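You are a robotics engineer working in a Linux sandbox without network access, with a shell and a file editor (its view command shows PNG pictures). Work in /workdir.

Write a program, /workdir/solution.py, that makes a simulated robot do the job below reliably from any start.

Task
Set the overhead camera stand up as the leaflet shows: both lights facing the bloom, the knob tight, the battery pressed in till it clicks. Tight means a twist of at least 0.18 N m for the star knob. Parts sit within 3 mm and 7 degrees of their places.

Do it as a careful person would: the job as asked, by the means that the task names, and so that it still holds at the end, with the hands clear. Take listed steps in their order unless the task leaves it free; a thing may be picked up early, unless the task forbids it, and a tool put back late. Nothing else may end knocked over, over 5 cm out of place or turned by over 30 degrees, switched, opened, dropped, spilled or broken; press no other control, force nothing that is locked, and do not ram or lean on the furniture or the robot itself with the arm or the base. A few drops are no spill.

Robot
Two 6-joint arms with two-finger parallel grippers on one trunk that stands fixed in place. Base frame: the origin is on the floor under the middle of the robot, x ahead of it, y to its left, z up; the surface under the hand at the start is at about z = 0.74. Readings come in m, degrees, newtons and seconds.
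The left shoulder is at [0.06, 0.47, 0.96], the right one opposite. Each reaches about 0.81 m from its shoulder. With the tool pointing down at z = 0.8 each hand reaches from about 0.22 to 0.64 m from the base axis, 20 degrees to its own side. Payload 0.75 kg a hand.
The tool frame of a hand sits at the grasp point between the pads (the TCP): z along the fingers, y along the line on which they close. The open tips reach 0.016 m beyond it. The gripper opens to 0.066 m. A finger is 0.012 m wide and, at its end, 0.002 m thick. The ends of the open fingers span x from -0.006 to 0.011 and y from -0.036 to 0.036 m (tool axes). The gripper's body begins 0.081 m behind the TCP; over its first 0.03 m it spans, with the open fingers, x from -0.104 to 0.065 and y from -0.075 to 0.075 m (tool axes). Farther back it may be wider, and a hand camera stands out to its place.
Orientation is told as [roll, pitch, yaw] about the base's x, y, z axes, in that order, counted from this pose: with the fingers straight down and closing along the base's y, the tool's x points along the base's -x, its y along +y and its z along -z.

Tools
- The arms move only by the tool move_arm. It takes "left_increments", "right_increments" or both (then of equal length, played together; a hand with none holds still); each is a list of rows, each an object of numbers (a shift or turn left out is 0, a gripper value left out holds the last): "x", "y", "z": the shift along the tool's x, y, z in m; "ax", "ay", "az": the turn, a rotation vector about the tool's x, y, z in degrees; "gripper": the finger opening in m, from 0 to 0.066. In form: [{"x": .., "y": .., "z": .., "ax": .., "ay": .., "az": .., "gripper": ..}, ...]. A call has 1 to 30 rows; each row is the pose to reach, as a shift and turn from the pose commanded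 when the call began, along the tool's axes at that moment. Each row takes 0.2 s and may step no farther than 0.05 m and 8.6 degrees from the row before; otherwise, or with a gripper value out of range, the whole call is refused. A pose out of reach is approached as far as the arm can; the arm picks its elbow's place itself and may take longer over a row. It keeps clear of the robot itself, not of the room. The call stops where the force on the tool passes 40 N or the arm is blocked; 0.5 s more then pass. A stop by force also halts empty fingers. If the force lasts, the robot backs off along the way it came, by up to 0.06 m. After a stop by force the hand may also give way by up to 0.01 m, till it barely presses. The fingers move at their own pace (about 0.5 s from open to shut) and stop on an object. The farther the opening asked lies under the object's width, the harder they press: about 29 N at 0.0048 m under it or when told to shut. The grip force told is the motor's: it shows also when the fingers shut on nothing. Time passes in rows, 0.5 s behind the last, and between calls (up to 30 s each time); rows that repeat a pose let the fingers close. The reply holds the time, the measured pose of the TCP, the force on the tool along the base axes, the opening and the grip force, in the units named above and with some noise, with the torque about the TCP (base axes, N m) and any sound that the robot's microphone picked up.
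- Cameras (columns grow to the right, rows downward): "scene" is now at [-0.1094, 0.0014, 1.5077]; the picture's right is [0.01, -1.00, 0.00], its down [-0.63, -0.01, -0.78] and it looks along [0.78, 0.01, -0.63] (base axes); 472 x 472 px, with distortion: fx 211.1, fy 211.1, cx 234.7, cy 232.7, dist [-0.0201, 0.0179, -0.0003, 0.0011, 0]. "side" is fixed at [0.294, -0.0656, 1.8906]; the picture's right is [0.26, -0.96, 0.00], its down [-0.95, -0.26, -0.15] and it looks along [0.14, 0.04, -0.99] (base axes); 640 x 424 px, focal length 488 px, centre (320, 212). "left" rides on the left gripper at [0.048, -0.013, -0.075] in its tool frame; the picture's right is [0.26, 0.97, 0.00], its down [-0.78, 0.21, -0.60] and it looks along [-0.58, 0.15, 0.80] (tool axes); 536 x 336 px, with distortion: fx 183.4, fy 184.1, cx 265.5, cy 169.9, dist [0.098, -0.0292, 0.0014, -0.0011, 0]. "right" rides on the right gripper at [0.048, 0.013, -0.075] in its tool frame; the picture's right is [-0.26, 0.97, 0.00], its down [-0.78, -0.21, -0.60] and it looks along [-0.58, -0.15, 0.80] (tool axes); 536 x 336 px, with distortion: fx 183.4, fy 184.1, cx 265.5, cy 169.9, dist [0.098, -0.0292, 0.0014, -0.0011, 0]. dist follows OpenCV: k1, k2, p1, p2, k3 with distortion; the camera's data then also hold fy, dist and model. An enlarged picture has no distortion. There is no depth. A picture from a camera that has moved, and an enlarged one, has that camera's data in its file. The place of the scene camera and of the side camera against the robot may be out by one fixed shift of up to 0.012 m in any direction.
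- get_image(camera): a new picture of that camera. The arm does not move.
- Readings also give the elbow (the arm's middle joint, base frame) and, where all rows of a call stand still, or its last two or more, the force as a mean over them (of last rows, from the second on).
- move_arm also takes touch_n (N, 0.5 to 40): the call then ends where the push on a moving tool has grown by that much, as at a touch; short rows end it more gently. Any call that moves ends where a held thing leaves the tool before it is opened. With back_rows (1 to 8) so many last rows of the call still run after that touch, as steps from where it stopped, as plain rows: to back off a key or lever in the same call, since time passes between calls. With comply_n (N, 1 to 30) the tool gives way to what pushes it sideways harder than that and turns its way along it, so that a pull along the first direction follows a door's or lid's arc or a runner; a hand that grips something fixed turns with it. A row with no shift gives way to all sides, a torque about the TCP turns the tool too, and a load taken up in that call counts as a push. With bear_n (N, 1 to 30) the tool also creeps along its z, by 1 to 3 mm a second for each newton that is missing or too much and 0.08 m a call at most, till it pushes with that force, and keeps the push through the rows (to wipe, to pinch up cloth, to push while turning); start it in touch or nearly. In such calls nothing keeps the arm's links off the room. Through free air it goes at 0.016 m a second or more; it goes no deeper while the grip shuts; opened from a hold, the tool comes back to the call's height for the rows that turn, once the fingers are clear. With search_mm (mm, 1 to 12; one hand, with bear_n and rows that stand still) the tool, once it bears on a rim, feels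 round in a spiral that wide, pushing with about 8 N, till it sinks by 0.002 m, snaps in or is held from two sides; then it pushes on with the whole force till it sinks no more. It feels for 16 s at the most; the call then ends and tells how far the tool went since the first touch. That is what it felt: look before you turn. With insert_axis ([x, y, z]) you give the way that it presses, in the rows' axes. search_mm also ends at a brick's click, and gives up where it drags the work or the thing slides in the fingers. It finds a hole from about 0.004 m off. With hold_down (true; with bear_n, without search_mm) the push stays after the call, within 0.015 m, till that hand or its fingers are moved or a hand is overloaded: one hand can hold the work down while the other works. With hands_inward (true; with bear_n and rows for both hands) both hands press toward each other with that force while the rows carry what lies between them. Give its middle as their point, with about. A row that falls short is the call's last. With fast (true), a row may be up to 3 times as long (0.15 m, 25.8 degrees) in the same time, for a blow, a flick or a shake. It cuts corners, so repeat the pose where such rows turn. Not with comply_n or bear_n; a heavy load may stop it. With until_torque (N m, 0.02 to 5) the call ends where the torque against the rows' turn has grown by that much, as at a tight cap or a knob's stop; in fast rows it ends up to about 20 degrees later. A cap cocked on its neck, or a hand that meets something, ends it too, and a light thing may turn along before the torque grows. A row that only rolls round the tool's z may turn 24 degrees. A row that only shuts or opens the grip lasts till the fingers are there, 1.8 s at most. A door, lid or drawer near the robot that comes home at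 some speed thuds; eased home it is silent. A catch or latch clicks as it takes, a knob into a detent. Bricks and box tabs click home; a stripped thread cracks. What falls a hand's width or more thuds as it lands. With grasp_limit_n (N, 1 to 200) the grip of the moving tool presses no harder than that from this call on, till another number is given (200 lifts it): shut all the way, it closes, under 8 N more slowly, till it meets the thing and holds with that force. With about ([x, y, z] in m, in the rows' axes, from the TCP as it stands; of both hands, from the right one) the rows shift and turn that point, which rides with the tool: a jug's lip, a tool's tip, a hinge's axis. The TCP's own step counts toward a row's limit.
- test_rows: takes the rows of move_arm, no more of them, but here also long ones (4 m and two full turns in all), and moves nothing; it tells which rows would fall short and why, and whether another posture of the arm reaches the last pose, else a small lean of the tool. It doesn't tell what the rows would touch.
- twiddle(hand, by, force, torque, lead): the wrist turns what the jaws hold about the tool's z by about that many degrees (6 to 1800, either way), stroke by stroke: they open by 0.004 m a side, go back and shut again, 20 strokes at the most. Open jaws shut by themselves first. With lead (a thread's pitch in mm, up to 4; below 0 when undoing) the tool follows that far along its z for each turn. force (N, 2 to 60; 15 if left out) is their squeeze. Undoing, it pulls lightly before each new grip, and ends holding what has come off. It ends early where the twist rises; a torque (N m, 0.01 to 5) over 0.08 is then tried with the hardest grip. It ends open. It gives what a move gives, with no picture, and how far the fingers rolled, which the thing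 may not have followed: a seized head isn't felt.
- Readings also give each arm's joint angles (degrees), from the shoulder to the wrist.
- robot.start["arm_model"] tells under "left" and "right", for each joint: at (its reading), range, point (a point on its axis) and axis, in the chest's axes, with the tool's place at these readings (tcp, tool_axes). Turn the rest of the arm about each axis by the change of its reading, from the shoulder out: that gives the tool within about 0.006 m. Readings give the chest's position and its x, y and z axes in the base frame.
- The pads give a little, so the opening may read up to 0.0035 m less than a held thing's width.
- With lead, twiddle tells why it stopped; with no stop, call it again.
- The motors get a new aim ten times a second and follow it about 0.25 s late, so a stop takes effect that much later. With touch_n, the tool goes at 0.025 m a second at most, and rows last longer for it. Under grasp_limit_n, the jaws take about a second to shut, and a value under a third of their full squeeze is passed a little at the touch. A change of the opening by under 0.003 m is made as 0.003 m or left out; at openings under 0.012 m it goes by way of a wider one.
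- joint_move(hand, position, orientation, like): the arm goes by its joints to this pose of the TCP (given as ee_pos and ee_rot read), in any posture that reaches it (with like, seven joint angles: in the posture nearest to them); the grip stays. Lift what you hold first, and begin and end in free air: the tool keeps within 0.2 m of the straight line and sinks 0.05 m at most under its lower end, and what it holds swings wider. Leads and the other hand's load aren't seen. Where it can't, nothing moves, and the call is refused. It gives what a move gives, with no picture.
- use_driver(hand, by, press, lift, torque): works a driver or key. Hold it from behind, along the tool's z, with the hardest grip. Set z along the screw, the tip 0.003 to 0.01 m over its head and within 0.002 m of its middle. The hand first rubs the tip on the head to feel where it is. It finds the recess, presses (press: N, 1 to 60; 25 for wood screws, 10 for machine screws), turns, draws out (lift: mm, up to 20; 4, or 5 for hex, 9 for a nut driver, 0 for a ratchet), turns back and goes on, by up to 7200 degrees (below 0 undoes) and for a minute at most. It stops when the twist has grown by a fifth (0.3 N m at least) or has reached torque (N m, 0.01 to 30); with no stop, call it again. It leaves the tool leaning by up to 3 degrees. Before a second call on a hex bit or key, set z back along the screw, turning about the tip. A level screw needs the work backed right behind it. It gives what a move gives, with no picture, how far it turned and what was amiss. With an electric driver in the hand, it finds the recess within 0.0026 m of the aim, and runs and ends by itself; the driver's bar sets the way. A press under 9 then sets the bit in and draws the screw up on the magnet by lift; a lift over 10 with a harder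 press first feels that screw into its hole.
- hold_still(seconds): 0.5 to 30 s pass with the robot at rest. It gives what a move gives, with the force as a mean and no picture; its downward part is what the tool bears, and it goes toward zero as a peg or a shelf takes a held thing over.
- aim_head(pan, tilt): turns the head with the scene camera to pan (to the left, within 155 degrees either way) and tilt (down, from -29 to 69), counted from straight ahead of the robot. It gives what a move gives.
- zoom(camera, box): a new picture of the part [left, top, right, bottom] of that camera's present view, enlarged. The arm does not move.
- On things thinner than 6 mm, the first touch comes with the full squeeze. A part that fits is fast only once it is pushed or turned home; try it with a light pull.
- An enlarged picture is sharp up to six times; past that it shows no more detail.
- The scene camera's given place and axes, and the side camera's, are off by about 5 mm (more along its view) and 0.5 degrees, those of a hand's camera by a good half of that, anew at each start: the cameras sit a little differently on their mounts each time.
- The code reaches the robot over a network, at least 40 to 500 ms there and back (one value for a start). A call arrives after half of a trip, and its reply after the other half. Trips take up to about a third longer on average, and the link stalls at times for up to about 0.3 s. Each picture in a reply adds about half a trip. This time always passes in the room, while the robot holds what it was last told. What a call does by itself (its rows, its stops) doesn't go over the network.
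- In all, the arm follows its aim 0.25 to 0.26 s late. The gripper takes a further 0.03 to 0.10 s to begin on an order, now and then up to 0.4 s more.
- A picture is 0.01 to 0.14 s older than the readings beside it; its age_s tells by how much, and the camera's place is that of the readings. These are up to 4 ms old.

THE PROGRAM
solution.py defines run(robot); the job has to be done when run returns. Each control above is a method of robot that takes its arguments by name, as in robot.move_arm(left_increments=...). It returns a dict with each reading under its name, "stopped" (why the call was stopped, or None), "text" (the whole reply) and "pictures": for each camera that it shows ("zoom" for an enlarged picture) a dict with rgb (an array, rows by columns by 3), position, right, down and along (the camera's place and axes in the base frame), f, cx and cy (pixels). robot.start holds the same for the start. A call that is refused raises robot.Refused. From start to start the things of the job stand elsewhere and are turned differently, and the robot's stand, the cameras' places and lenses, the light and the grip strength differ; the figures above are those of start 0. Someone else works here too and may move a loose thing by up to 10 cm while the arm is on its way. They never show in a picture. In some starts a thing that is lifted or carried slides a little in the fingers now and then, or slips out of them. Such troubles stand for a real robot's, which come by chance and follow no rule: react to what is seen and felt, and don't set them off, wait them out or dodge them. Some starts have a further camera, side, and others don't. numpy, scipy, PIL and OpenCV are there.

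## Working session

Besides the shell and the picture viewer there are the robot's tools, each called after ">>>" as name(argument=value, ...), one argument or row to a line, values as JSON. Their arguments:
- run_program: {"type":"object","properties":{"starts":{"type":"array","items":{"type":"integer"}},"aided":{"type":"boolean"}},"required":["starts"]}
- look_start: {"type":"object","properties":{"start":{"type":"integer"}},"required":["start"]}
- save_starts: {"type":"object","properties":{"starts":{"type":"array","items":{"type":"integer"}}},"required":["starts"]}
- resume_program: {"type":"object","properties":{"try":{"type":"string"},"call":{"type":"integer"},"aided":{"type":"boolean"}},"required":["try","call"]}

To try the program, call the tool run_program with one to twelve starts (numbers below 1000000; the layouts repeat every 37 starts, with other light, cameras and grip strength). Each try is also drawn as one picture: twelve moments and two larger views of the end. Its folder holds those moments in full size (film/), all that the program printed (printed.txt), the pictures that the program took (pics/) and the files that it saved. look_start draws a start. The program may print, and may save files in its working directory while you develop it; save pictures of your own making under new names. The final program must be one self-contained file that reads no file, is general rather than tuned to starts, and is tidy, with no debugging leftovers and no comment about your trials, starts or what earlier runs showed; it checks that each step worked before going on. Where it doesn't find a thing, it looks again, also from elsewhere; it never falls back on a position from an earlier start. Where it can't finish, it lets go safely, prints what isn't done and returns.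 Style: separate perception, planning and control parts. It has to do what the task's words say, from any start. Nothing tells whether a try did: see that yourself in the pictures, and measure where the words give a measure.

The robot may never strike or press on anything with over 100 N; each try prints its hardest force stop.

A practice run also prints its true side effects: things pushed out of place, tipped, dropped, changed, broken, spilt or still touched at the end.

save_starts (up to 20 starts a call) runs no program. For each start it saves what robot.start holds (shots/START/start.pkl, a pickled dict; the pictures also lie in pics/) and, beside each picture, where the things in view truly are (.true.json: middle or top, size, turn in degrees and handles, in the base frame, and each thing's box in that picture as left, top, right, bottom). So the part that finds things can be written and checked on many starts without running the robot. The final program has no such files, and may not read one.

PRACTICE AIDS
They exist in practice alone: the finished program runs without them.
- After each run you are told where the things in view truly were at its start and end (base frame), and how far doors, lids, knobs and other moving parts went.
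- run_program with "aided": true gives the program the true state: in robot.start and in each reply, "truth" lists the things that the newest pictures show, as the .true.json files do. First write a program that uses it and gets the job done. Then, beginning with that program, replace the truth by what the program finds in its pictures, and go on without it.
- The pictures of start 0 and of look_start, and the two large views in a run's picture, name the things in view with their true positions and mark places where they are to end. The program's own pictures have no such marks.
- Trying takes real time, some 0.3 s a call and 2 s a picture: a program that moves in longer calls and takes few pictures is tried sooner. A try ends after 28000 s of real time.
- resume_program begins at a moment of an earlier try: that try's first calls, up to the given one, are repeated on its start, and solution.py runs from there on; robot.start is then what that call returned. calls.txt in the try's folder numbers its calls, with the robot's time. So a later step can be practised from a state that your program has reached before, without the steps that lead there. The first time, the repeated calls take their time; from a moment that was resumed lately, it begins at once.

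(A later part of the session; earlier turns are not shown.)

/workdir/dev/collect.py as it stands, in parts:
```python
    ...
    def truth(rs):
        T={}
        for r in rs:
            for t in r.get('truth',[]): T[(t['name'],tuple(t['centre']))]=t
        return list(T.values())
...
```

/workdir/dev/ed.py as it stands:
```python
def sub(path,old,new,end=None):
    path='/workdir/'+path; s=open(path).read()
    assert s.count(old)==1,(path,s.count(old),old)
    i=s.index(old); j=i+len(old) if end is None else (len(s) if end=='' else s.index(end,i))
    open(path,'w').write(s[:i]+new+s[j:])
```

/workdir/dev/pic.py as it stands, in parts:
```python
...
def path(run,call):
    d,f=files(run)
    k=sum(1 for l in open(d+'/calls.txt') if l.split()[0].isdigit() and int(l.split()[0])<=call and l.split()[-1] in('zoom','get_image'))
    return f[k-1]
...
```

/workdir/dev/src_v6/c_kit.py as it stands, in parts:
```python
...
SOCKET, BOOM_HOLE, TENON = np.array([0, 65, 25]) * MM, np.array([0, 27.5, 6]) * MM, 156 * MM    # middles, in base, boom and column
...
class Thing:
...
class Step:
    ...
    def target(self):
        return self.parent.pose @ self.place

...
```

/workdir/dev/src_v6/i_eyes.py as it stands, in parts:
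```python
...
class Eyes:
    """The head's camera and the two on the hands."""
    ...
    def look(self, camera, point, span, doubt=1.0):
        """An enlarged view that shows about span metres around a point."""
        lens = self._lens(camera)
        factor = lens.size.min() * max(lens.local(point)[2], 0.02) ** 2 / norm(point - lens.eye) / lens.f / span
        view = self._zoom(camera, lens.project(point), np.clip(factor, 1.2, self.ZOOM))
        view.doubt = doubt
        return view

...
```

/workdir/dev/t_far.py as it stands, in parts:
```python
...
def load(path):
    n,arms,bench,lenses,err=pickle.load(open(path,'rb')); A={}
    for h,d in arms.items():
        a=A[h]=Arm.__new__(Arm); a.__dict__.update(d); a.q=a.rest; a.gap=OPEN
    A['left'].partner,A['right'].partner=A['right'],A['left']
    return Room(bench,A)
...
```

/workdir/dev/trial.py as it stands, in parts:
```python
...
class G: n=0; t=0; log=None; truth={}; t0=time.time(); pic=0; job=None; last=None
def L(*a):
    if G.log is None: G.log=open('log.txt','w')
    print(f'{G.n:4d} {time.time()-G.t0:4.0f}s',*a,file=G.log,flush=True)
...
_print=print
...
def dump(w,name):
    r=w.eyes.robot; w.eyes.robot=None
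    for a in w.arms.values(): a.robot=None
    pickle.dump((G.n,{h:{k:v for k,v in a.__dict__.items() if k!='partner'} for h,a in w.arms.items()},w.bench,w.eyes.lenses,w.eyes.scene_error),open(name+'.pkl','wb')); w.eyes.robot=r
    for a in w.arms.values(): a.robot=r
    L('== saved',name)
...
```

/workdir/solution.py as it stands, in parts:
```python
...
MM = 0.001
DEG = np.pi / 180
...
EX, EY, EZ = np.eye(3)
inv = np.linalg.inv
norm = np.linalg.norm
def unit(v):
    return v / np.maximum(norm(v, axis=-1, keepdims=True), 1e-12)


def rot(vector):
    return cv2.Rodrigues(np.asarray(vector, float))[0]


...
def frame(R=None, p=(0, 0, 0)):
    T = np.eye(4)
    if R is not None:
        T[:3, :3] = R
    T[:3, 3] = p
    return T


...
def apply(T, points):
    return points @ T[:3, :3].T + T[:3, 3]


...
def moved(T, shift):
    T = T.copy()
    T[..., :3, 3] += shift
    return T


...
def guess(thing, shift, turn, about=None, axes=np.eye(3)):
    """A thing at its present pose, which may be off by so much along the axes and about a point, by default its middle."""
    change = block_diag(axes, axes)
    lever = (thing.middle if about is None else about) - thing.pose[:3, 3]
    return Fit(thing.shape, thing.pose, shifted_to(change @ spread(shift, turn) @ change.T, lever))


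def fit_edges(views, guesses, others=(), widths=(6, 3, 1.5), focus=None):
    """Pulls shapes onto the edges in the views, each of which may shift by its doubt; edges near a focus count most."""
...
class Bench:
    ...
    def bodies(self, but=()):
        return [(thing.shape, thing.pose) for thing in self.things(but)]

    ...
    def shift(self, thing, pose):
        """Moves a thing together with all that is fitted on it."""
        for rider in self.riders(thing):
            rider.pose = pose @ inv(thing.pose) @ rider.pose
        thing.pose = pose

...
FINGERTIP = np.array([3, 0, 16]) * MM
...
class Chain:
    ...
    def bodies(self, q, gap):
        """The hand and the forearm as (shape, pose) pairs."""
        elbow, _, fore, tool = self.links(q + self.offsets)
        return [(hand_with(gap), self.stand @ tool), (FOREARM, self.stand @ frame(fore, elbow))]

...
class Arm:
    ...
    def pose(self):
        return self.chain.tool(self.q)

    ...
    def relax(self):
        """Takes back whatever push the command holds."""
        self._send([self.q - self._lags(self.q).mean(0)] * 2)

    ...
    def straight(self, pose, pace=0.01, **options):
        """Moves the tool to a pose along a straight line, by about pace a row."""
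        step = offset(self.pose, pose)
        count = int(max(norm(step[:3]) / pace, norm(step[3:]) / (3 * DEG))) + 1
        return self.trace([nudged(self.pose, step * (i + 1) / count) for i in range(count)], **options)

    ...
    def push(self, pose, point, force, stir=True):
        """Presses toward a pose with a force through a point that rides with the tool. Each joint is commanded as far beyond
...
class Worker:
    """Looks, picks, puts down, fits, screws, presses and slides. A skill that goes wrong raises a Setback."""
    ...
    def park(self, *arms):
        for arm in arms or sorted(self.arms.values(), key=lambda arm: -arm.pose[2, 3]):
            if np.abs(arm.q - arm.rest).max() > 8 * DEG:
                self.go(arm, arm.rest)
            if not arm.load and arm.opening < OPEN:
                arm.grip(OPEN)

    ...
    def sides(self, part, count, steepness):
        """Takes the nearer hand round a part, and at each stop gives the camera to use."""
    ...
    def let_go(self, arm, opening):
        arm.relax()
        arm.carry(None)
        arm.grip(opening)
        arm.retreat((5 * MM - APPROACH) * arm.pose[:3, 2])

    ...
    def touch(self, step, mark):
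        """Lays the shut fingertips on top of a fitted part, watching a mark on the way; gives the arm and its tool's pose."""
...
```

```bash
cd /workdir && for f in $(grep -l "\*\* lean" runs/*/log.txt); do echo "== $f"; grep -h "\*\* lean" $f | grep -v pressing | cut -c12-130 | head -12; done | tail -120; sed -n 60,180p src/c_kit.py
```

```text
** lean before base z0.762 t0 colu [ 0.3 63.3 75. ] t1 boom [ -0.3  34.2 152. ] t1 knob [  0.7  62.4 164. ] t1 coun [  
** lean before base z0.762 t0 colu [ 0.3 63.3 75. ] t1 boom [ -0.3  34.2 152. ] t1 knob [  0.7  62.4 164. ] t1 coun [  
** lean before base z0.762 t0 colu [ 0.3 63.3 75. ] t1 boom [ -0.3  34.2 152. ] t1 knob [  0.7  62.4 164. ] t1 coun [  
** lean before base z0.762 t0 colu [ 0.3 63.3 75. ] t1 boom [ -0.3  34.2 152. ] t1 knob [  0.7  62.4 164. ] t1 coun [  
** lean 30 s on base z0.762 t0 colu [ 0.3 63.3 75. ] t1 boom [ -0.3  34.2 152. ] t1 knob [  0.7  62.4 164. ] t1 coun [ 
== runs/064_start330/log.txt
** lean before base z0.762 t0 colu [ 0.  63.8 75. ] t1 boom [  0.5  35.5 152. ] t1 knob [  0.2  62.8 164. ] t1 coun [  
** lean before base z0.762 t0 colu [ 0.  63.8 75. ] t1 boom [  0.5  35.5 152. ] t1 knob [  0.2  62.8 164. ] t1 coun [  
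** lean before base z0.762 t0 colu [ 0.  63.8 75. ] t1 boom [  0.5  35.5 152. ] t1 knob [  0.2  62.8 164. ] t1 coun [  
** lean before base z0.762 t0 colu [ 0.  63.8 75. ] t1 boom [  0.5  35.5 152. ] t1 knob [  0.2  62.8 164. ] t1 coun [  
** lean 30 s on base z0.762 t0 colu [ 0.  63.8 75. ] t1 boom [  0.5  35.5 152. ] t1 knob [  0.2  62.8 164. ] t1 coun [ 
== runs/064_start335/log.txt
** lean before base z0.762 t0 colu [ 0.2 63.7 75. ] t1 boom [ -0.3  35.5 152. ] t1 knob [ -0.4  62.4 164. ] t1 coun [ -
** lean before base z0.762 t0 colu [ 0.2 63.7 75. ] t1 boom [ -0.3  35.5 152. ] t1 knob [ -0.4  62.4 164. ] t1 coun [ -
** lean before base z0.762 t0 colu [ 0.2 63.7 75. ] t1 boom [ -0.3  35.5 152. ] t1 knob [ -0.4  62.4 164. ] t1 coun [ -
** lean before base z0.762 t0 colu [ 0.2 63.7 75. ] t1 boom [ -0.3  35.5 152. ] t1 knob [ -0.4  62.4 164. ] t1 coun [ -
** lean 30 s on base z0.762 t0 colu [ 0.2 63.7 75. ] t1 boom [ -0.3  35.5 152. ] t1 knob [ -0.4  62.4 164. ] t1 coun [ 
== runs/064_start336/log.txt
** lean before base z0.762 t0 colu [-0.4 63.8 75. ] t1 boom [ -0.5  34.9 152. ] t1 knob [  0.   61.8 164. ] t1 coun [ -
** lean before base z0.762 t0 colu [-0.4 63.8 75. ] t1 boom [ -0.5  34.9 152. ] t1 knob [  0.   61.8 164. ] t1 coun [ -
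** lean before base z0.762 t0 colu [-0.4 63.8 75. ] t1 boom [ -0.5  34.9 152. ] t1 knob [  0.   61.8 164. ] t1 coun [ -
** lean before base z0.762 t0 colu [-0.4 63.8 75. ] t1 boom [ -0.5  34.9 152. ] t1 knob [  0.   61.8 164. ] t1 coun [ -
** lean 30 s on base z0.762 t0 colu [-0.4 63.8 75. ] t1 boom [ -0.5  34.9 152. ] t1 knob [  0.   61.8 164. ] t1 coun [ 
== runs/064_start338/log.txt
** lean before base z0.762 t0 colu [-0.2 63.3 75. ] t1 boom [ -0.2  34.7 152. ] t1 knob [  0.   62.4 164. ] t1 coun [ -
** lean before base z0.762 t0 colu [-0.2 63.3 75. ] t1 boom [ -0.2  34.7 152. ] t1 knob [  0.   62.4 164. ] t1 coun [ -
** lean before base z0.762 t0 colu [-0.2 63.3 75. ] t1 boom [ -0.2  34.7 152. ] t1 knob [  0.   62.4 164. ] t1 coun [ -
** lean before base z0.762 t0 colu [-0.2 63.3 75. ] t1 boom [ -0.2  34.7 152. ] t1 knob [  0.   62.4 164. ] t1 coun [ -
** lean 30 s on base z0.762 t0 colu [-0.2 63.3 75. ] t1 boom [ -0.2  34.7 152. ] t1 knob [  0.   62.4 164. ] t1 coun [ 
== runs/064_start339/log.txt
** lean before base z0.762 t0 colu [ 0.4 64.3 75. ] t1 boom [ -0.1  35.1 152. ] t1 knob [ -0.4  62.2 164. ] t1 coun [  
** lean before base z0.762 t0 colu [ 0.4 64.3 75. ] t1 boom [ -0.1  35.1 152. ] t1 knob [ -0.4  62.2 164. ] t1 coun [  
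** lean before base z0.762 t0 colu [ 0.4 64.3 75. ] t1 boom [ -0.1  35.1 152. ] t1 knob [ -0.4  62.2 164. ] t1 coun [  
** lean before base z0.762 t0 colu [ 0.4 64.3 75. ] t1 boom [ -0.1  35.1 152. ] t1 knob [ -0.4  62.2 164. ] t1 coun [  
** lean 30 s on base z0.762 t0 colu [ 0.4 64.3 75. ] t1 boom [ -0.1  35.1 152. ] t1 knob [ -0.4  62.2 164. ] t1 coun [ 
== runs/065_start324/log.txt
** lean (fingertip press forced)
** lean before base z0.762 t0 colu [-0.8 63.2 75. ] t1 boom [ -1.1  34.5 152. ] t1 knob [ -1.3  61.8 164. ] t1 coun [ -
** lean after base z0.762 t0 colu [-1.2 64.1 75. ] t1 boom [ -0.6  35.8 152. ] t1 knob [ -0.8  63.2 163. ] t1 coun [ -0
** lean 30 s on base z0.762 t0 colu [-1.2 64.1 75. ] t1 boom [ -0.6  35.8 152. ] t1 knob [ -0.8  63.2 163. ] t1 coun [ 
== runs/065_start325/log.txt
** lean (fingertip press forced)
** lean before base z0.762 t0 colu [ 0.8 63.1 75. ] t1 boom [ -0.2  35.  152. ] t1 knob [  0.8  62.1 164. ] t1 coun [  
** lean after base z0.762 t0 colu [ 0.8 64.1 75. ] t0 boom [ -0.3  36.  152. ] t0 knob [  0.8  64.1 163. ] t0 coun [  0
** lean 30 s on base z0.762 t0 colu [ 0.8 64.1 75. ] t0 boom [ -0.3  36.  152. ] t0 knob [  0.8  64.1 163. ] t0 coun [ 
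== runs/065_start327/log.txt
** lean before base z0.762 t0 colu [ 0.3 64.4 75. ] t1 boom [  0.3  35.2 152. ] t1 knob [  0.5  62.4 164. ] t1 coun [  
** lean after base z0.762 t0 colu [ 0.3 64.4 75. ] t1 boom [  0.2  36.2 152. ] t1 knob [  0.4  63.4 163. ] t1 coun [  0
** lean 30 s on base z0.762 t0 colu [ 0.3 64.4 75. ] t1 boom [  0.2  36.2 152. ] t1 knob [  0.4  63.4 163. ] t1 coun [ 
== runs/065_start330/log.txt
** lean before base z0.762 t0 colu [-1.1 63.8 75. ] t1 boom [ -1.2  35.3 152. ] t1 knob [ -0.7  61.8 164. ] t1 coun [ -
** lean after base z0.762 t0 colu [-1.3 64.8 75. ] t1 boom [ -0.3  36.5 152. ] t1 knob [ -1.1  63.8 163. ] t1 coun [ -0
** lean 30 s on base z0.762 t0 colu [-1.3 64.8 75. ] t1 boom [ -0.3  36.5 152. ] t1 knob [ -1.1  63.8 163. ] t1 coun [ 
== runs/065_start335/log.txt
** lean (fingertip press forced)
** lean before base z0.762 t0 colu [-0.9 63.6 75. ] t1 boom [ -0.8  34.9 152. ] t1 knob [ -0.5  62.6 164. ] t1 coun [ -
** lean after base z0.762 t0 colu [-1.4 64.5 75. ] t0 boom [ -1.3  35.8 152. ] t0 knob [ -0.9  63.6 163. ] t0 coun [ -0
** lean 30 s on base z0.762 t0 colu [-1.4 64.5 75. ] t0 boom [ -1.3  35.8 152. ] t0 knob [ -0.9  63.6 163. ] t0 coun [ 
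== runs/065_start336/log.txt
** lean (fingertip press forced)
** lean before base z0.762 t0 colu [-0.4 63.8 75. ] t1 boom [ -0.5  34.9 152. ] t1 knob [  0.   61.8 164. ] t1 coun [  
** lean after base z0.762 t0 colu [-0.4 63.8 75. ] t0 boom [ -0.9  36.9 152. ] t0 knob [ -0.4  63.8 163. ] t0 coun [  0
** lean 30 s on base z0.762 t0 colu [-0.4 63.8 75. ] t0 boom [ -0.9  36.9 152. ] t0 knob [ -0.4  63.8 163. ] t0 coun [ 
== runs/065_start338/log.txt
** lean (fingertip press forced)
** lean before base z0.762 t0 colu [-1. 63. 75.] t1 boom [ -0.6  34.5 152. ] t1 knob [ -0.8  62.  164. ] t1 coun [ -1.5
** lean after base z0.762 t0 colu [-1.2 63.9 75. ] t0 boom [ -1.   36.5 152. ] t0 knob [ -1.  63. 163.] t0 coun [ -0.9 
** lean 30 s on base z0.762 t0 colu [-1.2 63.9 75. ] t0 boom [ -1.   36.5 152. ] t0 knob [ -1.  63. 163.] t0 coun [ -0.
== runs/065_start339/log.txt
** lean before base z0.762 t0 colu [ 0.4 63.4 75. ] t1 boom [  0.3  35.2 152. ] t1 knob [  0.5  62.4 164. ] t1 coun [  
** lean after base z0.762 t0 colu [ 0.3 64.4 75. ] t0 boom [  0.2  36.2 152. ] t0 knob [  0.4  63.4 163. ] t0 coun [  2
** lean 30 s on base z0.762 t0 colu [ 0.3 64.4 75. ] t0 boom [  0.2  36.2 152. ] t0 knob [  0.4  63.4 163. ] t0 coun [ 
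== runs/068_start340/log.txt
** lean start knob [-0.6 -3.1  1. ] cw [-1.1 -3.   1. ] cam [ 0.7 -3.  -2. ] bat [ 0.7 -3.  -2. ] base [0.391, 0.03, 0.
** lean after 2 knob [-0.3 -1.7  0. ] cw [-0.8 -1.6  1. ] cam [ 1.  -1.7 -1. ] bat [ 0.2 -2.2 -2. ] base [0.391, 0.03, 
** lean after 0 knob [-0.3 -1.7  0. ] cw [ 0.  -1.1  0. ] cam [ 0.2 -2.2 -1. ] bat [ 0.2 -2.2 -1. ] base [0.391, 0.03, 
** lean after 4 knob [-0.3 -1.7  0. ] cw [-0.8 -1.6  1. ] cam [-0.3 -1.3 -1. ] bat [-0.3 -1.3 -2. ] base [0.391, 0.03, 
** lean after 1 knob [ 0.2 -2.6  0. ] cw [-0.8 -1.6  1. ] cam [-0.3 -1.3 -2. ] bat [ 0.2 -2.2 -2. ] base [0.391, 0.03, 
** lean after 3 knob [-0.3 -1.7  0. ] cw [ 0.  -1.1  0. ] cam [-0.3 -1.3 -1. ] bat [-0.3 -1.3 -1. ] base [0.391, 0.03, 
** lean after 2 knob [ 0.6 -1.2  0. ] cw [ 0.  -1.1  0. ] cam [-0.9 -0.5 -1. ] bat [-0.9 -0.5 -1. ] base [0.391, 0.03, 
** lean after 0 knob [ 0.  -0.3  0. ] cw [0.4 0.3 0. ] cam [-2.2 -0.2  0. ] bat [-2.2 -0.2 -1. ] base [0.391, 0.03, 0.7
** lean after 4 knob [-0.3 -1.7  0. ] cw [ 0.  -1.1  1. ] cam [-0.3 -1.3 -1. ] bat [-0.3 -1.3 -2. ] base [0.391, 0.03, 
** lean after 1 knob [-0.3 -1.7  0. ] cw [ 0.  -1.1  0. ] cam [-0.3 -1.3 -1. ] bat [-0.3 -1.3 -1. ] base [0.391, 0.03, 
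** lean after 3 knob [ 0.6 -1.2  0. ] cw [ 0.  -1.1  0. ] cam [-0.  0. -1.] bat [-0.  0. -1.] base [0.391, 0.03, 0.762]
== runs/068_start344/log.txt
** lean start knob [ 0.5 -2.5  1. ] cw [ 0.8 -3.   1. ] cam [-0.9 -2.4 -2. ] bat [-0.9 -2.4 -2. ] base [0.354, -0.016, 
** lean after 2 knob [ 0.3 -1.5  0. ] cw [ 0.5 -1.1  1. ] cam [-1.  -1.4 -1. ] bat [-1.  -1.4 -2. ] base [0.354, -0.016
** lean after 0 knob [ 0.3 -1.5  0. ] cw [ 0.6 -2.1  1. ] cam [-2.  -1.5 -1. ] bat [-2.  -1.5 -2. ] base [0.354, -0.016
** lean after 4 knob [ 0.2 -0.5  0. ] cw [ 0.5 -1.1  0. ] cam [-1.1 -0.4 -1. ] bat [-1.  -1.4 -1. ] base [0.354, -0.016
** lean after 1 knob [ 0.2 -0.5  0. ] cw [ 0.5 -1.1  0. ] cam [-1.1 -0.4 -1. ] bat [-1.1 -0.4 -1. ] base [0.354, -0.016
** lean after 3 knob [ 0.2 -0.5  0. ] cw [ 0.5 -1.1  0. ] cam [-1.1 -0.4 -1. ] bat [-1.1 -0.4 -1. ] base [0.354, -0.016
** lean after 2 knob [ 0.2 -0.5  0. ] cw [ 0.5 -1.1  0. ] cam [-2.1 -0.6 -1. ] bat [-2.1 -0.6 -1. ] base [0.354, -0.016
** lean after 0 knob [ 0.2 -0.5  0. ] cw [ 0.5 -1.1  0. ] cam [-2.1 -0.6 -1. ] bat [-2.1 -0.6 -1. ] base [0.354, -0.016
** lean after 4 knob [ 0.2 -0.5  0. ] cw [ 0.5 -1.1  0. ] cam [-1.  -1.4 -1. ] bat [-1.  -1.4 -1. ] base [0.354, -0.016
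** lean after 1 knob [ 0.2 -0.5  0. ] cw [ 0.5 -1.1  0. ] cam [-1.1 -0.4 -1. ] bat [-1.1 -0.4 -1. ] base [0.354, -0.016
** lean after 3 knob [ 0.2 -0.5  0. ] cw [ 0.5 -1.1  0. ] cam [-1.1 -0.4 -1. ] bat [-1.1 -0.4 -1. ] base [0.354, -0.016
== runs/068_start352/log.txt
** lean start knob [ 0.1 -2.9  1. ] cw [ 0.5 -3.8  1. ] cam [-2.  -3.1 -2. ] bat [-1.9 -4.1 -2. ] base [0.369, -0.013, 
** lean after 2 knob [ 0.1 -2.9  0. ] cw [ 0.4 -2.8  1. ] cam [-1.  -3.1 -2. ] bat [-1.  -3.1 -2. ] base [0.369, -0.013
** lean after 0 knob [-1. -1.  0.] cw [ 0.4 -1.8  0. ] cam [-2.1 -1.1 -1. ] bat [-2.  -2.1 -1. ] base [0.369, -0.013, 0
** lean after 4 knob [ 0.  -1.9  0. ] cw [-0.6 -1.9  0. ] cam [-1.  -2.1 -1. ] bat [-1.  -2.1 -1. ] base [0.369, -0.013
** lean after 1 knob [ 0.  -1.9  0. ] cw [ 0.4 -1.8  0. ] cam [-2.1 -1.1 -1. ] bat [-2.  -2.1 -1. ] base [0.369, -0.013
** lean after 3 knob [ 0.  -1.9  0. ] cw [ 0.4 -1.8  0. ] cam [-1.  -2.1 -1. ] bat [-1.  -2.1 -1. ] base [0.369, -0.013
** lean after 2 knob [-0.  -0.9  0. ] cw [ 0.4 -1.8  0. ] cam [-2.1 -1.1 -1. ] bat [-2.1 -1.1 -1. ] base [0.369, -0.013
** lean after 0 knob [-0.  -0.9  0. ] cw [ 0.4 -1.8  0. ] cam [-2.1 -1.1 -1. ] bat [-2.1 -1.1 -1. ] base [0.369, -0.013
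** lean after 4 knob [ 0.  -1.9  0. ] cw [-0.6 -1.9  0. ] cam [-0.1 -1.  -1. ] bat [-0.1 -1.  -1. ] base [0.369, -0.013
** lean after 1 knob [-0.  -0.9  0. ] cw [ 0.4 -1.8  0. ] cam [-1.1 -0.1 -1. ] bat [-1.1 -1.1 -1. ] base [0.369, -0.013
** lean after 3 knob [ 0.  -1.9  0. ] cw [ 0.4 -1.8  0. ] cam [-0. -2. -1.] bat [-0. -2. -1.] base [0.369, -0.013, 0.76
== runs/068_start353/log.txt
** lean start knob [-0.9 -2.7  1. ] cw [ 0.  -3.3  1. ] cam [-1.3 -2.4 -2. ] bat [-1.3 -2.4 -2. ] base [0.393, 0.004, 0
** lean after 2 knob [ 0.  -1.6  0. ] cw [-0.1 -2.3  0. ] cam [-1.5 -0.4 -1. ] bat [-1.4 -1.4 -1. ] base [0.393, 0.004,
** lean after 0 knob [-1.1 -0.7  0. ] cw [-0.2 -1.3  0. ] cam [-2.5 -0.5 -1. ] bat [-2.5 -0.5 -1. ] base [0.393, 0.004,
** lean after 4 knob [ 0.  -1.6  0. ] cw [-0.1 -2.3  1. ] cam [-1.3 -2.4 -2. ] bat [-1.3 -2.4 -2. ] base [0.393, 0.004,
** lean after 1 knob [ 0.  -1.6  0. ] cw [-0.1 -2.3  1. ] cam [-2.3 -2.5 -1. ] bat [-2.3 -2.5 -2. ] base [0.393, 0.004,
** lean after 3 knob [-0.1 -0.6  0. ] cw [-0.2 -1.3  0. ] cam [-2.4 -1.5 -1. ] bat [-2.4 -1.5 -1. ] base [0.393, 0.004,
** lean after 2 knob [ 0.1 -2.6  0. ] cw [-0.1 -2.3  1. ] cam [-1.3 -2.4 -2. ] bat [-1.2 -3.4 -2. ] base [0.393, 0.004,
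** lean after 0 knob [-0.7 -1.7  0. ] cw [ 0.5 -2.3  1. ] cam [-2.5 -2.5 -1. ] bat [-2.5 -2.5 -1. ] base [0.393, 0.004,
** lean after 4 knob [ 0.2 -0.6  0. ] cw [-0.6 -1.4  0. ] cam [-0.7 -1.3 -1. ] bat [-0.7 -1.3 -1. ] base [0.393, 0.004,
** lean after 1 knob [ 0.3 -1.6  0. ] cw [ 0.4 -1.3  0. ] cam [-1.7 -1.4 -1. ] bat [-1.5 -2.4 -1. ] base [0.393, 0.004,
** lean after 3 knob [ 0.3 -1.6  0. ] cw [ 0.5 -2.3  1. ] cam [-1.5 -2.4 -1. ] bat [-1.5 -2.4 -2. ] base [0.393, 0.004,
    def gap(self, pose, other):
        """How far apart the part's middles are at two poses, and how far it is turned between them."""
        pose = self.like(pose, other)
        return norm(apply(pose, self.shape.middle) - apply(other, self.shape.middle)), norm(offset(pose, other)[3:])

    def same(self, pose, other, shift, turn):
        return bool(np.all(np.less(self.gap(pose, other), (shift, turn))))


def with_sockets(shape):
    shape.spacing = 2 * MM
    shape.box((35, 35), (10, 45), 'dark', (0, 65), foot=False).rectangle((21, 21), 45, (0, 65))
    for x in (-96, 96):
        shape.box((23, 31), (10, 26), 'dark', (x, -40), foot=False).rectangle((5, 13), 26, (x, -40))
    return shape.cylinder(6, (10, 16), 'steel', (0, -40), rims=(1,))


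def base_kind():
    shape = with_sockets(Shape(4).box((250, 190), (0, 10), 'plate', foot=False))
    pinches = [Pinch((0, 65, 29), axis, 35, depths=(8,)) for axis in (EX, EY)]
    pinches += [Pinch((x, -40, 20), axis, width, 2, (4,)) for x in (-96, 96) for axis, width in ((EX, 23), (EY, 31))]
    return Kind(shape.finish(900), pinches=pinches)


def parts_board_kind():
    shape = Shape(5).box((240, 280), (0, 18), 'board', foot=False)
    shape.spacing = 2.5 * MM
    shape.box((31, 31), (18, 48), 'board', (40, 80), foot=False)
    for place in ((75, -25), (-5, -20)):
        shape.cylinder(5, (18, 26), 'board', place, rims=(1,))
    return Kind(shape.finish(900))


def gear_board_kind():
    shape = Shape(5).box((230, 260), (0, 18), 'board', foot=False)
    shape.spacing = 2.5 * MM
    shape.box((39, 25), (18, 26), 'board', (25, 0), foot=False).circle(26, 18, (-55, -65)).circle(8, 18, (70, -75))
    return Kind(shape.rectangle((5, 13), 18, (-60, 70)).rectangle((5, 13), 18, (60, 70)).finish(900))


def plinth_kind():
    shape = Shape(2.5).cylinder(56, (0, 20), 'white').circle(5, 20).circle(7, 0)
    pinches = [Pinch((0, 0, 11), EX, 56), Pinch((14, 0, 10), EZ, 20, 0.5)]
    return Kind(shape.finish(), 0, (EZ, -EZ, EY), pinches, entry=6 * MM)


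def bloom_kind():
    shape = Shape(0.8).turned([(1, 0), (2.8, 0.1), (4, 1.5), (4, 13)], 'stalk', rims=()).turned([(10, 13), (15, 18)], 'stalk', rims=())
    shape.spacing, shape.ragged = 2 * MM, {'stalk': 0, 'petal': 1.5 * MM}
    shape.turned([(16, 18), (32, 22), (41, 29), (46.5, 40), (26, 47)], 'petal', rims=())
    rests = (-EZ, unit(np.array([0, 1, 0.8])))
    return Kind(shape.finish(), 0, rests, [Pinch((0, 0, 36), EX, 44)], entry=13 * MM, proud=4 * MM, squeeze=13, push=1.5)


def light_kind():
    shape = Shape(1.5).box((4, 12), (0, 14), 'steel').box((14, 20), (14, 18), 'dark')
    shape.cylinder(8, (18, 54), 'steel', rims=()).soft_box((16, 46), (54, 94), 3, 'dark')
    shape.loop([(8, -20.3, 56.8), (8, 20.3, 56.8), (8, 20.3, 91.2), (8, -20.3, 91.2)])
    shape.patch((7.9, -20.3, 56.8), (8, 20.3, 91.2), 'led')
    pinches = [Pinch((0, 0, z), axis, width, cost) for z, cost in ((66, 0), (80, 0.2)) for axis, width in ((EX, 16), (EY, 46))]
    return Kind(shape.finish(), 1, (EX, -EX, -EZ), pinches + [Pinch((0, 0, 34), axis, 8, 0.8) for axis in (EX, EY)], entry=14 * MM)


def column_kind():
    shape = Shape(3).box((20, 20), (0, 150), 'mirror')
    shape.spacing = 1.5 * MM
    shape.box((12, 12), (150, 161), 'steel', foot=False).cylinder(6, (161, 175), 'steel', rims=(1,))
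    pinches = [Pinch((0, 0, z), EX, 20, cost, (6,)) for z, cost in ((60, 0), (80, 0.4), (115, 1.5), (30, 3), (138, 3))]
    return Kind(shape.finish(), 4, (EX,), pinches, entry=35 * MM)


def boom_kind():
    shape = Shape(3).box((48, 205), (0, 12), 'blue')
    shape.spacing = 2 * MM
    for y in (-98.3, -56.7):
        shape.box((48, 4), (12, 18), 'blue', (0, y), foot=False)
    for z in (0, 12):
        shape.circle(25, z, (0, -77.5)).rectangle((13, 13), z, (0, 27.5))
    shape.circle(7, 12, (0, -24.5)).cylinder(7, (12, 28), 'steel', (0, 83.5), rims=(1,))
    pinches = [Pinch((0, y, 7), EX, 48, abs(y - 18) / 25, (5, 2)) for y in (18, 5, -12, 38, -38, 62)]
    return Kind(shape.finish(700), 1, (EZ,), pinches, (0, 27.5 * MM, 0), entry=11 * MM, proud=5 * MM)


def knob_kind():
    shape = Shape(1.5).cylinder(24, (0, 12), 'red', rims=(0,)).lobed(6, 0.8, ((15.65, 13), (15.65, 24), (14.05, 27)), 'red')
    pinches = [Pinch((0, 0, 19), EY, 30.5, depths=(4, 0)), Pinch((0, 0, 19), EX, 32.5, 0.6, (4, 0)), Pinch((0, 0, 6), EX, 24, 0.5)]
    pinches += [Pinch((6, 0, 13.5), EZ, 27, 2, (4,))]
    return Kind(shape.finish(), 6, (EZ, -EZ, EY), pinches, entry=13 * MM, proud=11 * MM, screwed=True)


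def weight_kind():
    shape = Shape(2).cylinder(36.5, (0, 20), 'brass').circle(8, 0).circle(8, 20)
    pinches = [Pinch((0, 0, 10), EX, 36.5, depths=(5, 1.5)), Pinch((0, 10, 10), EZ, 20, 0.5)]
    return Kind(shape.finish(), 0, (EZ,), pinches, entry=16 * MM, reversible=True)


def camera_kind():
    shape = Shape(2).box((52, 36), (14, 46), 'white').cylinder(24, (0, 14), 'dark').rectangle((29, 15), 46)
    for y in (-18, 18):
        shape.loop([(-20.2, y, 18), (20.2, y, 18), (20.2, y, 42), (-20.2, y, 42)])
        shape.patch((-20.2, y - 0.1, 18), (20.2, y + 0.1, 42), 'dark')
    shape.patch((-14.5, -7.5, 45.9), (14.5, 7.5, 46), 'hollow')
    pinches = [Pinch((0, 0, z), axis, width, cost) for z, cost in ((30, 0), (37, 0.2)) for axis, width in ((EX, 52), (EY, 36))]
    return Kind(shape.finish(), 2, (EZ, -EZ, EX, EY), pinches + [Pinch((0, 0, 23), EZ, 46, 2)], entry=14 * MM)


def battery_kind():
    shape = Shape(1.5).box((28, 14), (0, 25), 'teal').box((28, 14), (25, 31), 'dark', foot=False)
    pinches = [Pinch((0, 0, z), axis, width, cost) for z, cost in ((25, 0), (18, 0), (8, 1)) for axis, width in ((EX, 28), (EY, 14))]
    pinches += [Pinch((x, 0, 15.5), EZ, 31, 1 + x / 10) for x in (0, 6)]
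    return Kind(shape.finish(), 2, (EZ, -EZ, EX, EY), pinches, entry=16 * MM, proud=8 * MM, clicks=True)


def microphone_kind():
    shape = Shape(1.5).turned([(4, 0), (6, 2), (6, 10)], 'steel', rims=(0,)).cylinder(14, (10, 32), 'dark', rims=(0,))
    shape.turned([(18, 32), (21, 34), (21, 53), (17, 57), (8, 60)], 'dark')
    pinches = [Pinch((0, 0, 21), EX, 14, 0.2), Pinch((0, 0, 42), EX, 21), Pinch((0, 0, 30), EZ, 60, 6, (5, 3))]
    return Kind(shape.finish(), 0, (EY,), pinches, entry=10 * MM)


KINDS = {'base': base_kind(), 'parts board': parts_board_kind(), 'gear board': gear_board_kind(),
```

```bash
cd /workdir && sed -n 186,286p src/c_kit.py; cat dev/ed.py
```

```text
SOCKETS = with_sockets(Shape()).finish(200)
SOCKET, BOOM_HOLE, TENON = np.array([0, 65, 25]) * MM, np.array([0, 27.5, 6]) * MM, 156 * MM    # middles, in base, boom and column

# The leaflet's steps in order: the part, what it goes on, and its place there. The lights' faces are on their +x.
LEAFLET = (('plinth', 'base', at(0, -40, 10)),
           ('bloom', 'plinth', at(0, 0, 7)),
           ('light', 'base', at(96, -40, 12, turn=np.pi)),
           ('light', 'base', at(-96, -40, 12)),
           ('column', 'base', at(0, 65, 10)),
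           ('boom', 'column', at(0, -27.5, 150)),
           ('knob', 'column', at(0, 0, 162)),
           ('counterweight', 'boom', at(0, 83.5, 12)),
           ('camera', 'boom', at(0, -77.5, -2)),
           ('battery', 'camera', at(0, 0, 30)),
           ('microphone', 'boom', at(0, -24.5, 2)))

# The holders on the boards, in which parts may stand.
HOLDERS = {'plinth': [('parts board', at(75, -100, 18))],
           'bloom': [('parts board', at(-10, -100, 5))],
           'column': [('parts board', at(40, 80, 18))],
           'counterweight': [('parts board', at(75, -25, 18))],
           'knob': [('parts board', at(-5, -20, 18))],
           'light': [('gear board', at(x, 70, 4, turn=turn)) for x in (-60, 60) for turn in (0, np.pi)],
           'camera': [('gear board', at(-55, -65, 4, turn=turn)) for turn in np.arange(12) * np.pi / 12],
           'battery': [('gear board', at(25, 0, 18))],
           'microphone': [('gear board', at(70, -75, 8))]}


@dataclass(eq=False)
class Thing:
    name: str
    pose: np.ndarray = None     # None while it is not known where it is
    parent: 'Thing' = None      # what it sits on, once it is fitted
    examined: bool = False      # whether its pose comes from a close look
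    mirages: tuple = ()         # places where it seemed to be but was not

    @property
    def kind(self):
        return KINDS[self.name]

    @property
    def shape(self):
        return self.kind.shape

    @property
    def middle(self):
        return apply(self.pose, self.shape.middle)


@dataclass(eq=False)
class Step:
    """One of the leaflet's steps."""
    name: str
    parent: Thing
    place: np.ndarray
    part: Thing = None          # the part that has been fitted
    begun: bool = False         # whether a part has been brought to its place
    done: bool = False

    @property
    def kind(self):
        return KINDS[self.name]

    @property
    def target(self):
        return self.parent.pose @ self.place

    @property
    def mouth(self):
        """Where the part's foot goes in."""
        return apply(self.target, self.kind.foot + self.kind.entry * EZ)

    def miss(self, pose):
        """Where the foot of the part at this pose is from its place, along the axes of that."""
        foot = np.array(self.kind.foot, float)
        return (apply(pose, foot) - apply(self.kind.like(self.target, pose), foot)) @ self.target[:3, :3]

    def astray(self, pose):
        """How far from the middle of the mouth the axis of the part at this pose passes."""
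        foot = apply(self.kind.like(pose, self.target), np.array(self.kind.foot, float))
        return norm(np.cross(self.mouth - foot, pose[:3, 2]))

    def entered(self, pose):
        """Whether the foot of the part at this pose has passed the mouth."""
        depth = self.kind.entry - self.miss(pose)[2]
        return depth > 2.5 * MM and self.astray(pose) < 2 * MM + 0.4 * depth

    def seats(self, pose):
        """Whether the part at this pose is in its place, or sits on its thread or its catch."""
        kind = self.kind
        turn = angle(pose[:3, 2], self.target[:3, 2]) if kind.screwed else kind.gap(pose, self.target)[1]
        level = -8 * MM < self.miss(pose)[2] < kind.proud
        return level and self.astray(pose) < 5 * MM and turn < (15 if kind.shape.ragged else 9) * DEG

    def assign(self, part):
        """Notes that a part is on, or with None, that it is off again."""
        if self.part:
            self.part.parent, self.part.examined, self.done = None, False, False
        self.part = part
        if part:
            part.parent = self.parent
def sub(path,old,new,end=None):
    path='/workdir/'+path; s=open(path).read()
    assert s.count(old)==1,(path,s.count(old),old)
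    i=s.index(old); j=i+len(old) if end is None else (len(s) if end=='' else s.index(end,i))
    open(path,'w').write(s[:i]+new+s[j:])
```

```bash
cd /workdir && python3 - <<'E'
import sys; sys.path.insert(0,'dev')
from ed import sub
s=open('src/i_eyes.py').read().rstrip('\n')+'''

    def measure_boom(self, views):
        """How far the boom's camera end and its other end are from their places over the base, along the axes of that."""
        base, boom = self.bench['base'], self.bench['boom']
        socket, place = apply(base.pose, SOCKET), self.bench.step('column').place @ self.bench.step('boom').place
        entry, trials = guess(Thing('boom', base.pose @ place), 0.4 * MM, 1.5 * DEG, socket), []
        for turn in np.array([0 * EX, EX, -2 * EZ, EX - 2 * EZ]) * DEG:
            start = frame(rot(base.pose[:3, :3] @ turn), socket) @ moved(entry.pose, -socket)
            guesses = [replace(entry, pose=start), guess(base, 0.1 * MM, 0.05 * DEG)]
            trials.append(fit_edges(views, guesses, self.bench.bodies([boom, base]), (6, 4, 2.5, 1.5)))
        fit, footing = max(trials, key=lambda fits: fits[0].support + fits[1].support)
        return apply(inv(footing.pose) @ fit.pose, BOOM_ENDS) - apply(place, BOOM_ENDS)
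'''
open('src/i_eyes.py','w').write(s)
sub('src/c_kit.py',"# middles, in base, boom and column\n","# middles, in base, boom and column\nBOOM_ENDS = np.array([[0, -77.5, 30], [0, 83.5, 22]]) * MM    # the middles of camera and counterweight, in the boom\n")
E
tail -c 300 dev/src_v6/i_eyes.py | cat -A | tail -3
cat > dev/lean3.py <<'E'
exec(open('/workdir/dev/whole.py').read())
NOM=dict(knob=(0,65,163),counterweight=(0,121,160),camera=(0,-40,159),battery=(0,-40,182))
def true_offs():
    T={n:np.array(v[0][0]['centre'])*1e3 for n,v in G.truth.items()}
    l=sorted([np.array(t['centre'])*1e3 for t,_ in G.truth['light']],key=lambda p:p[0])
    if len(l)==2: G.ex=unit(l[1]-l[0])
    ex=G.ex; ey=unit(np.cross(EZ,ex)); R=np.c_[ex,ey,np.cross(ex,ey)]
    return {n:(T[n]-T['base'])@R-v for n,v in NOM.items()}
def sight(w,tag):
    boom,base=w.bench['boom'],w.bench['base']; mid=(boom.middle+base.middle)/2
    views=[w.eyes.look(c,mid,0.3,3) for c in w.sides(boom,2,0.8)]
    w.park(); views.append(w.eyes.look('scene',mid,0.32,3))
    w.eyes.robot.get_image(camera='scene')
    os.makedirs('m',exist_ok=True); pickle.dump((views,w.bench,G.truth,tag),open(f'm/{G.n:04d}.pkl','wb'))
    a=w.eyes.measure_boom(views); b=w.eyes.measure_boom(views[-1:]); t=true_offs()
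    L('** lean',tag,'all',*(a*1e3),'scene',*(b*1e3),'true',t['camera'],t['battery'],t['counterweight'],t['knob'])
    return a
def nudge(w,side,down):
    step=w.bench.step('counterweight'); step.part.pose=step.target
    arm,tool=w.touch(step,step.part)
    arm.push(moved(tool,-5*MM*EZ),FINGERTIP,-down*EZ-side*step.target[:3,0],stir=False)
    arm.relax(); arm.straight(moved(arm.pose,5*MM*EZ),pace=0.3*MM,learn=False); w.let_go(arm,0); step.part.pose=step.target
def relean(w):
    step=w.bench.step('battery'); step.part.pose=step.target; keep=step.parent.pose
    arm,tool=w.touch(step,step.parent); arm.push(moved(tool,-2*MM*EZ),FINGERTIP,-12*EZ-3*w.bench['base'].pose[:3,0],stir=False); w.let_go(arm,0); w.bench.shift(step.parent,keep)
def rc(w):
    for rnd in range(3):
        try:
            if rnd: relean(w)
            off=sight(w,f'r{rnd} start')
            for i in range(4):
                side=float(np.clip(3-0.6*off[0,0]/MM,0,6)); down=(9,12,7)[rnd]
                nudge(w,side,down); off=sight(w,f'r{rnd} s{side:.1f} d{down}')
                if norm(off,axis=1).max()<1.5*MM: break
        except Setback as e: L('** Setback',e)
    w.park(); raise Stop
Worker.right_column=rc
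E
echo "exec(open('/workdir/dev/lean3.py').read())" > solution.py
python3 - <<'E'
# offline smoke test on a saved bench
exec(open('/workdir/dev/lean3.py').read())
n,arms,bench,lenses,err=pickle.load(open('/workdir/runs/078_start353/s10.pkl','rb'))
e=Eyes.__new__(Eyes); e.bench=bench
v=copy.copy(lenses['scene']); v.doubt=3
os.chdir('/tmp'); _print(e.measure_boom([v])*1e3)
E
```

```text
        if step.kind.screwed:$
            self.align_column()$
        return shown$
Traceback (most recent call last):
  File "<stdin>", line 6, in <module>
NameError: name '_print' is not defined. Did you mean: 'print'?
```

```bash
cd /workdir && python3 - <<'E'
exec(open('/workdir/dev/lean3.py').read())
n,arms,bench,lenses,err=pickle.load(open('/workdir/runs/078_start353/s10.pkl','rb'))
e=Eyes.__new__(Eyes); e.bench=bench
v=copy.copy(lenses['scene']); v.doubt=3
os.chdir('/tmp'); trial._print(e.measure_boom([v])*1e3)
E
cat solution.py; cat runs/078_start353/solution.py | head -5
```

```text
[[ 11.5 -11.3  -7.2]
 [ 12.6 -11.1   3.7]]
exec(open('/workdir/dev/lean3.py').read())
exec(open('/workdir/dev/whole.py').read())
real_do=Job.do; tested=set()
def do(self,step):
    i=self.bench.steps.index(step)
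    if i not in tested and self.hands_free() and not step.part:
```

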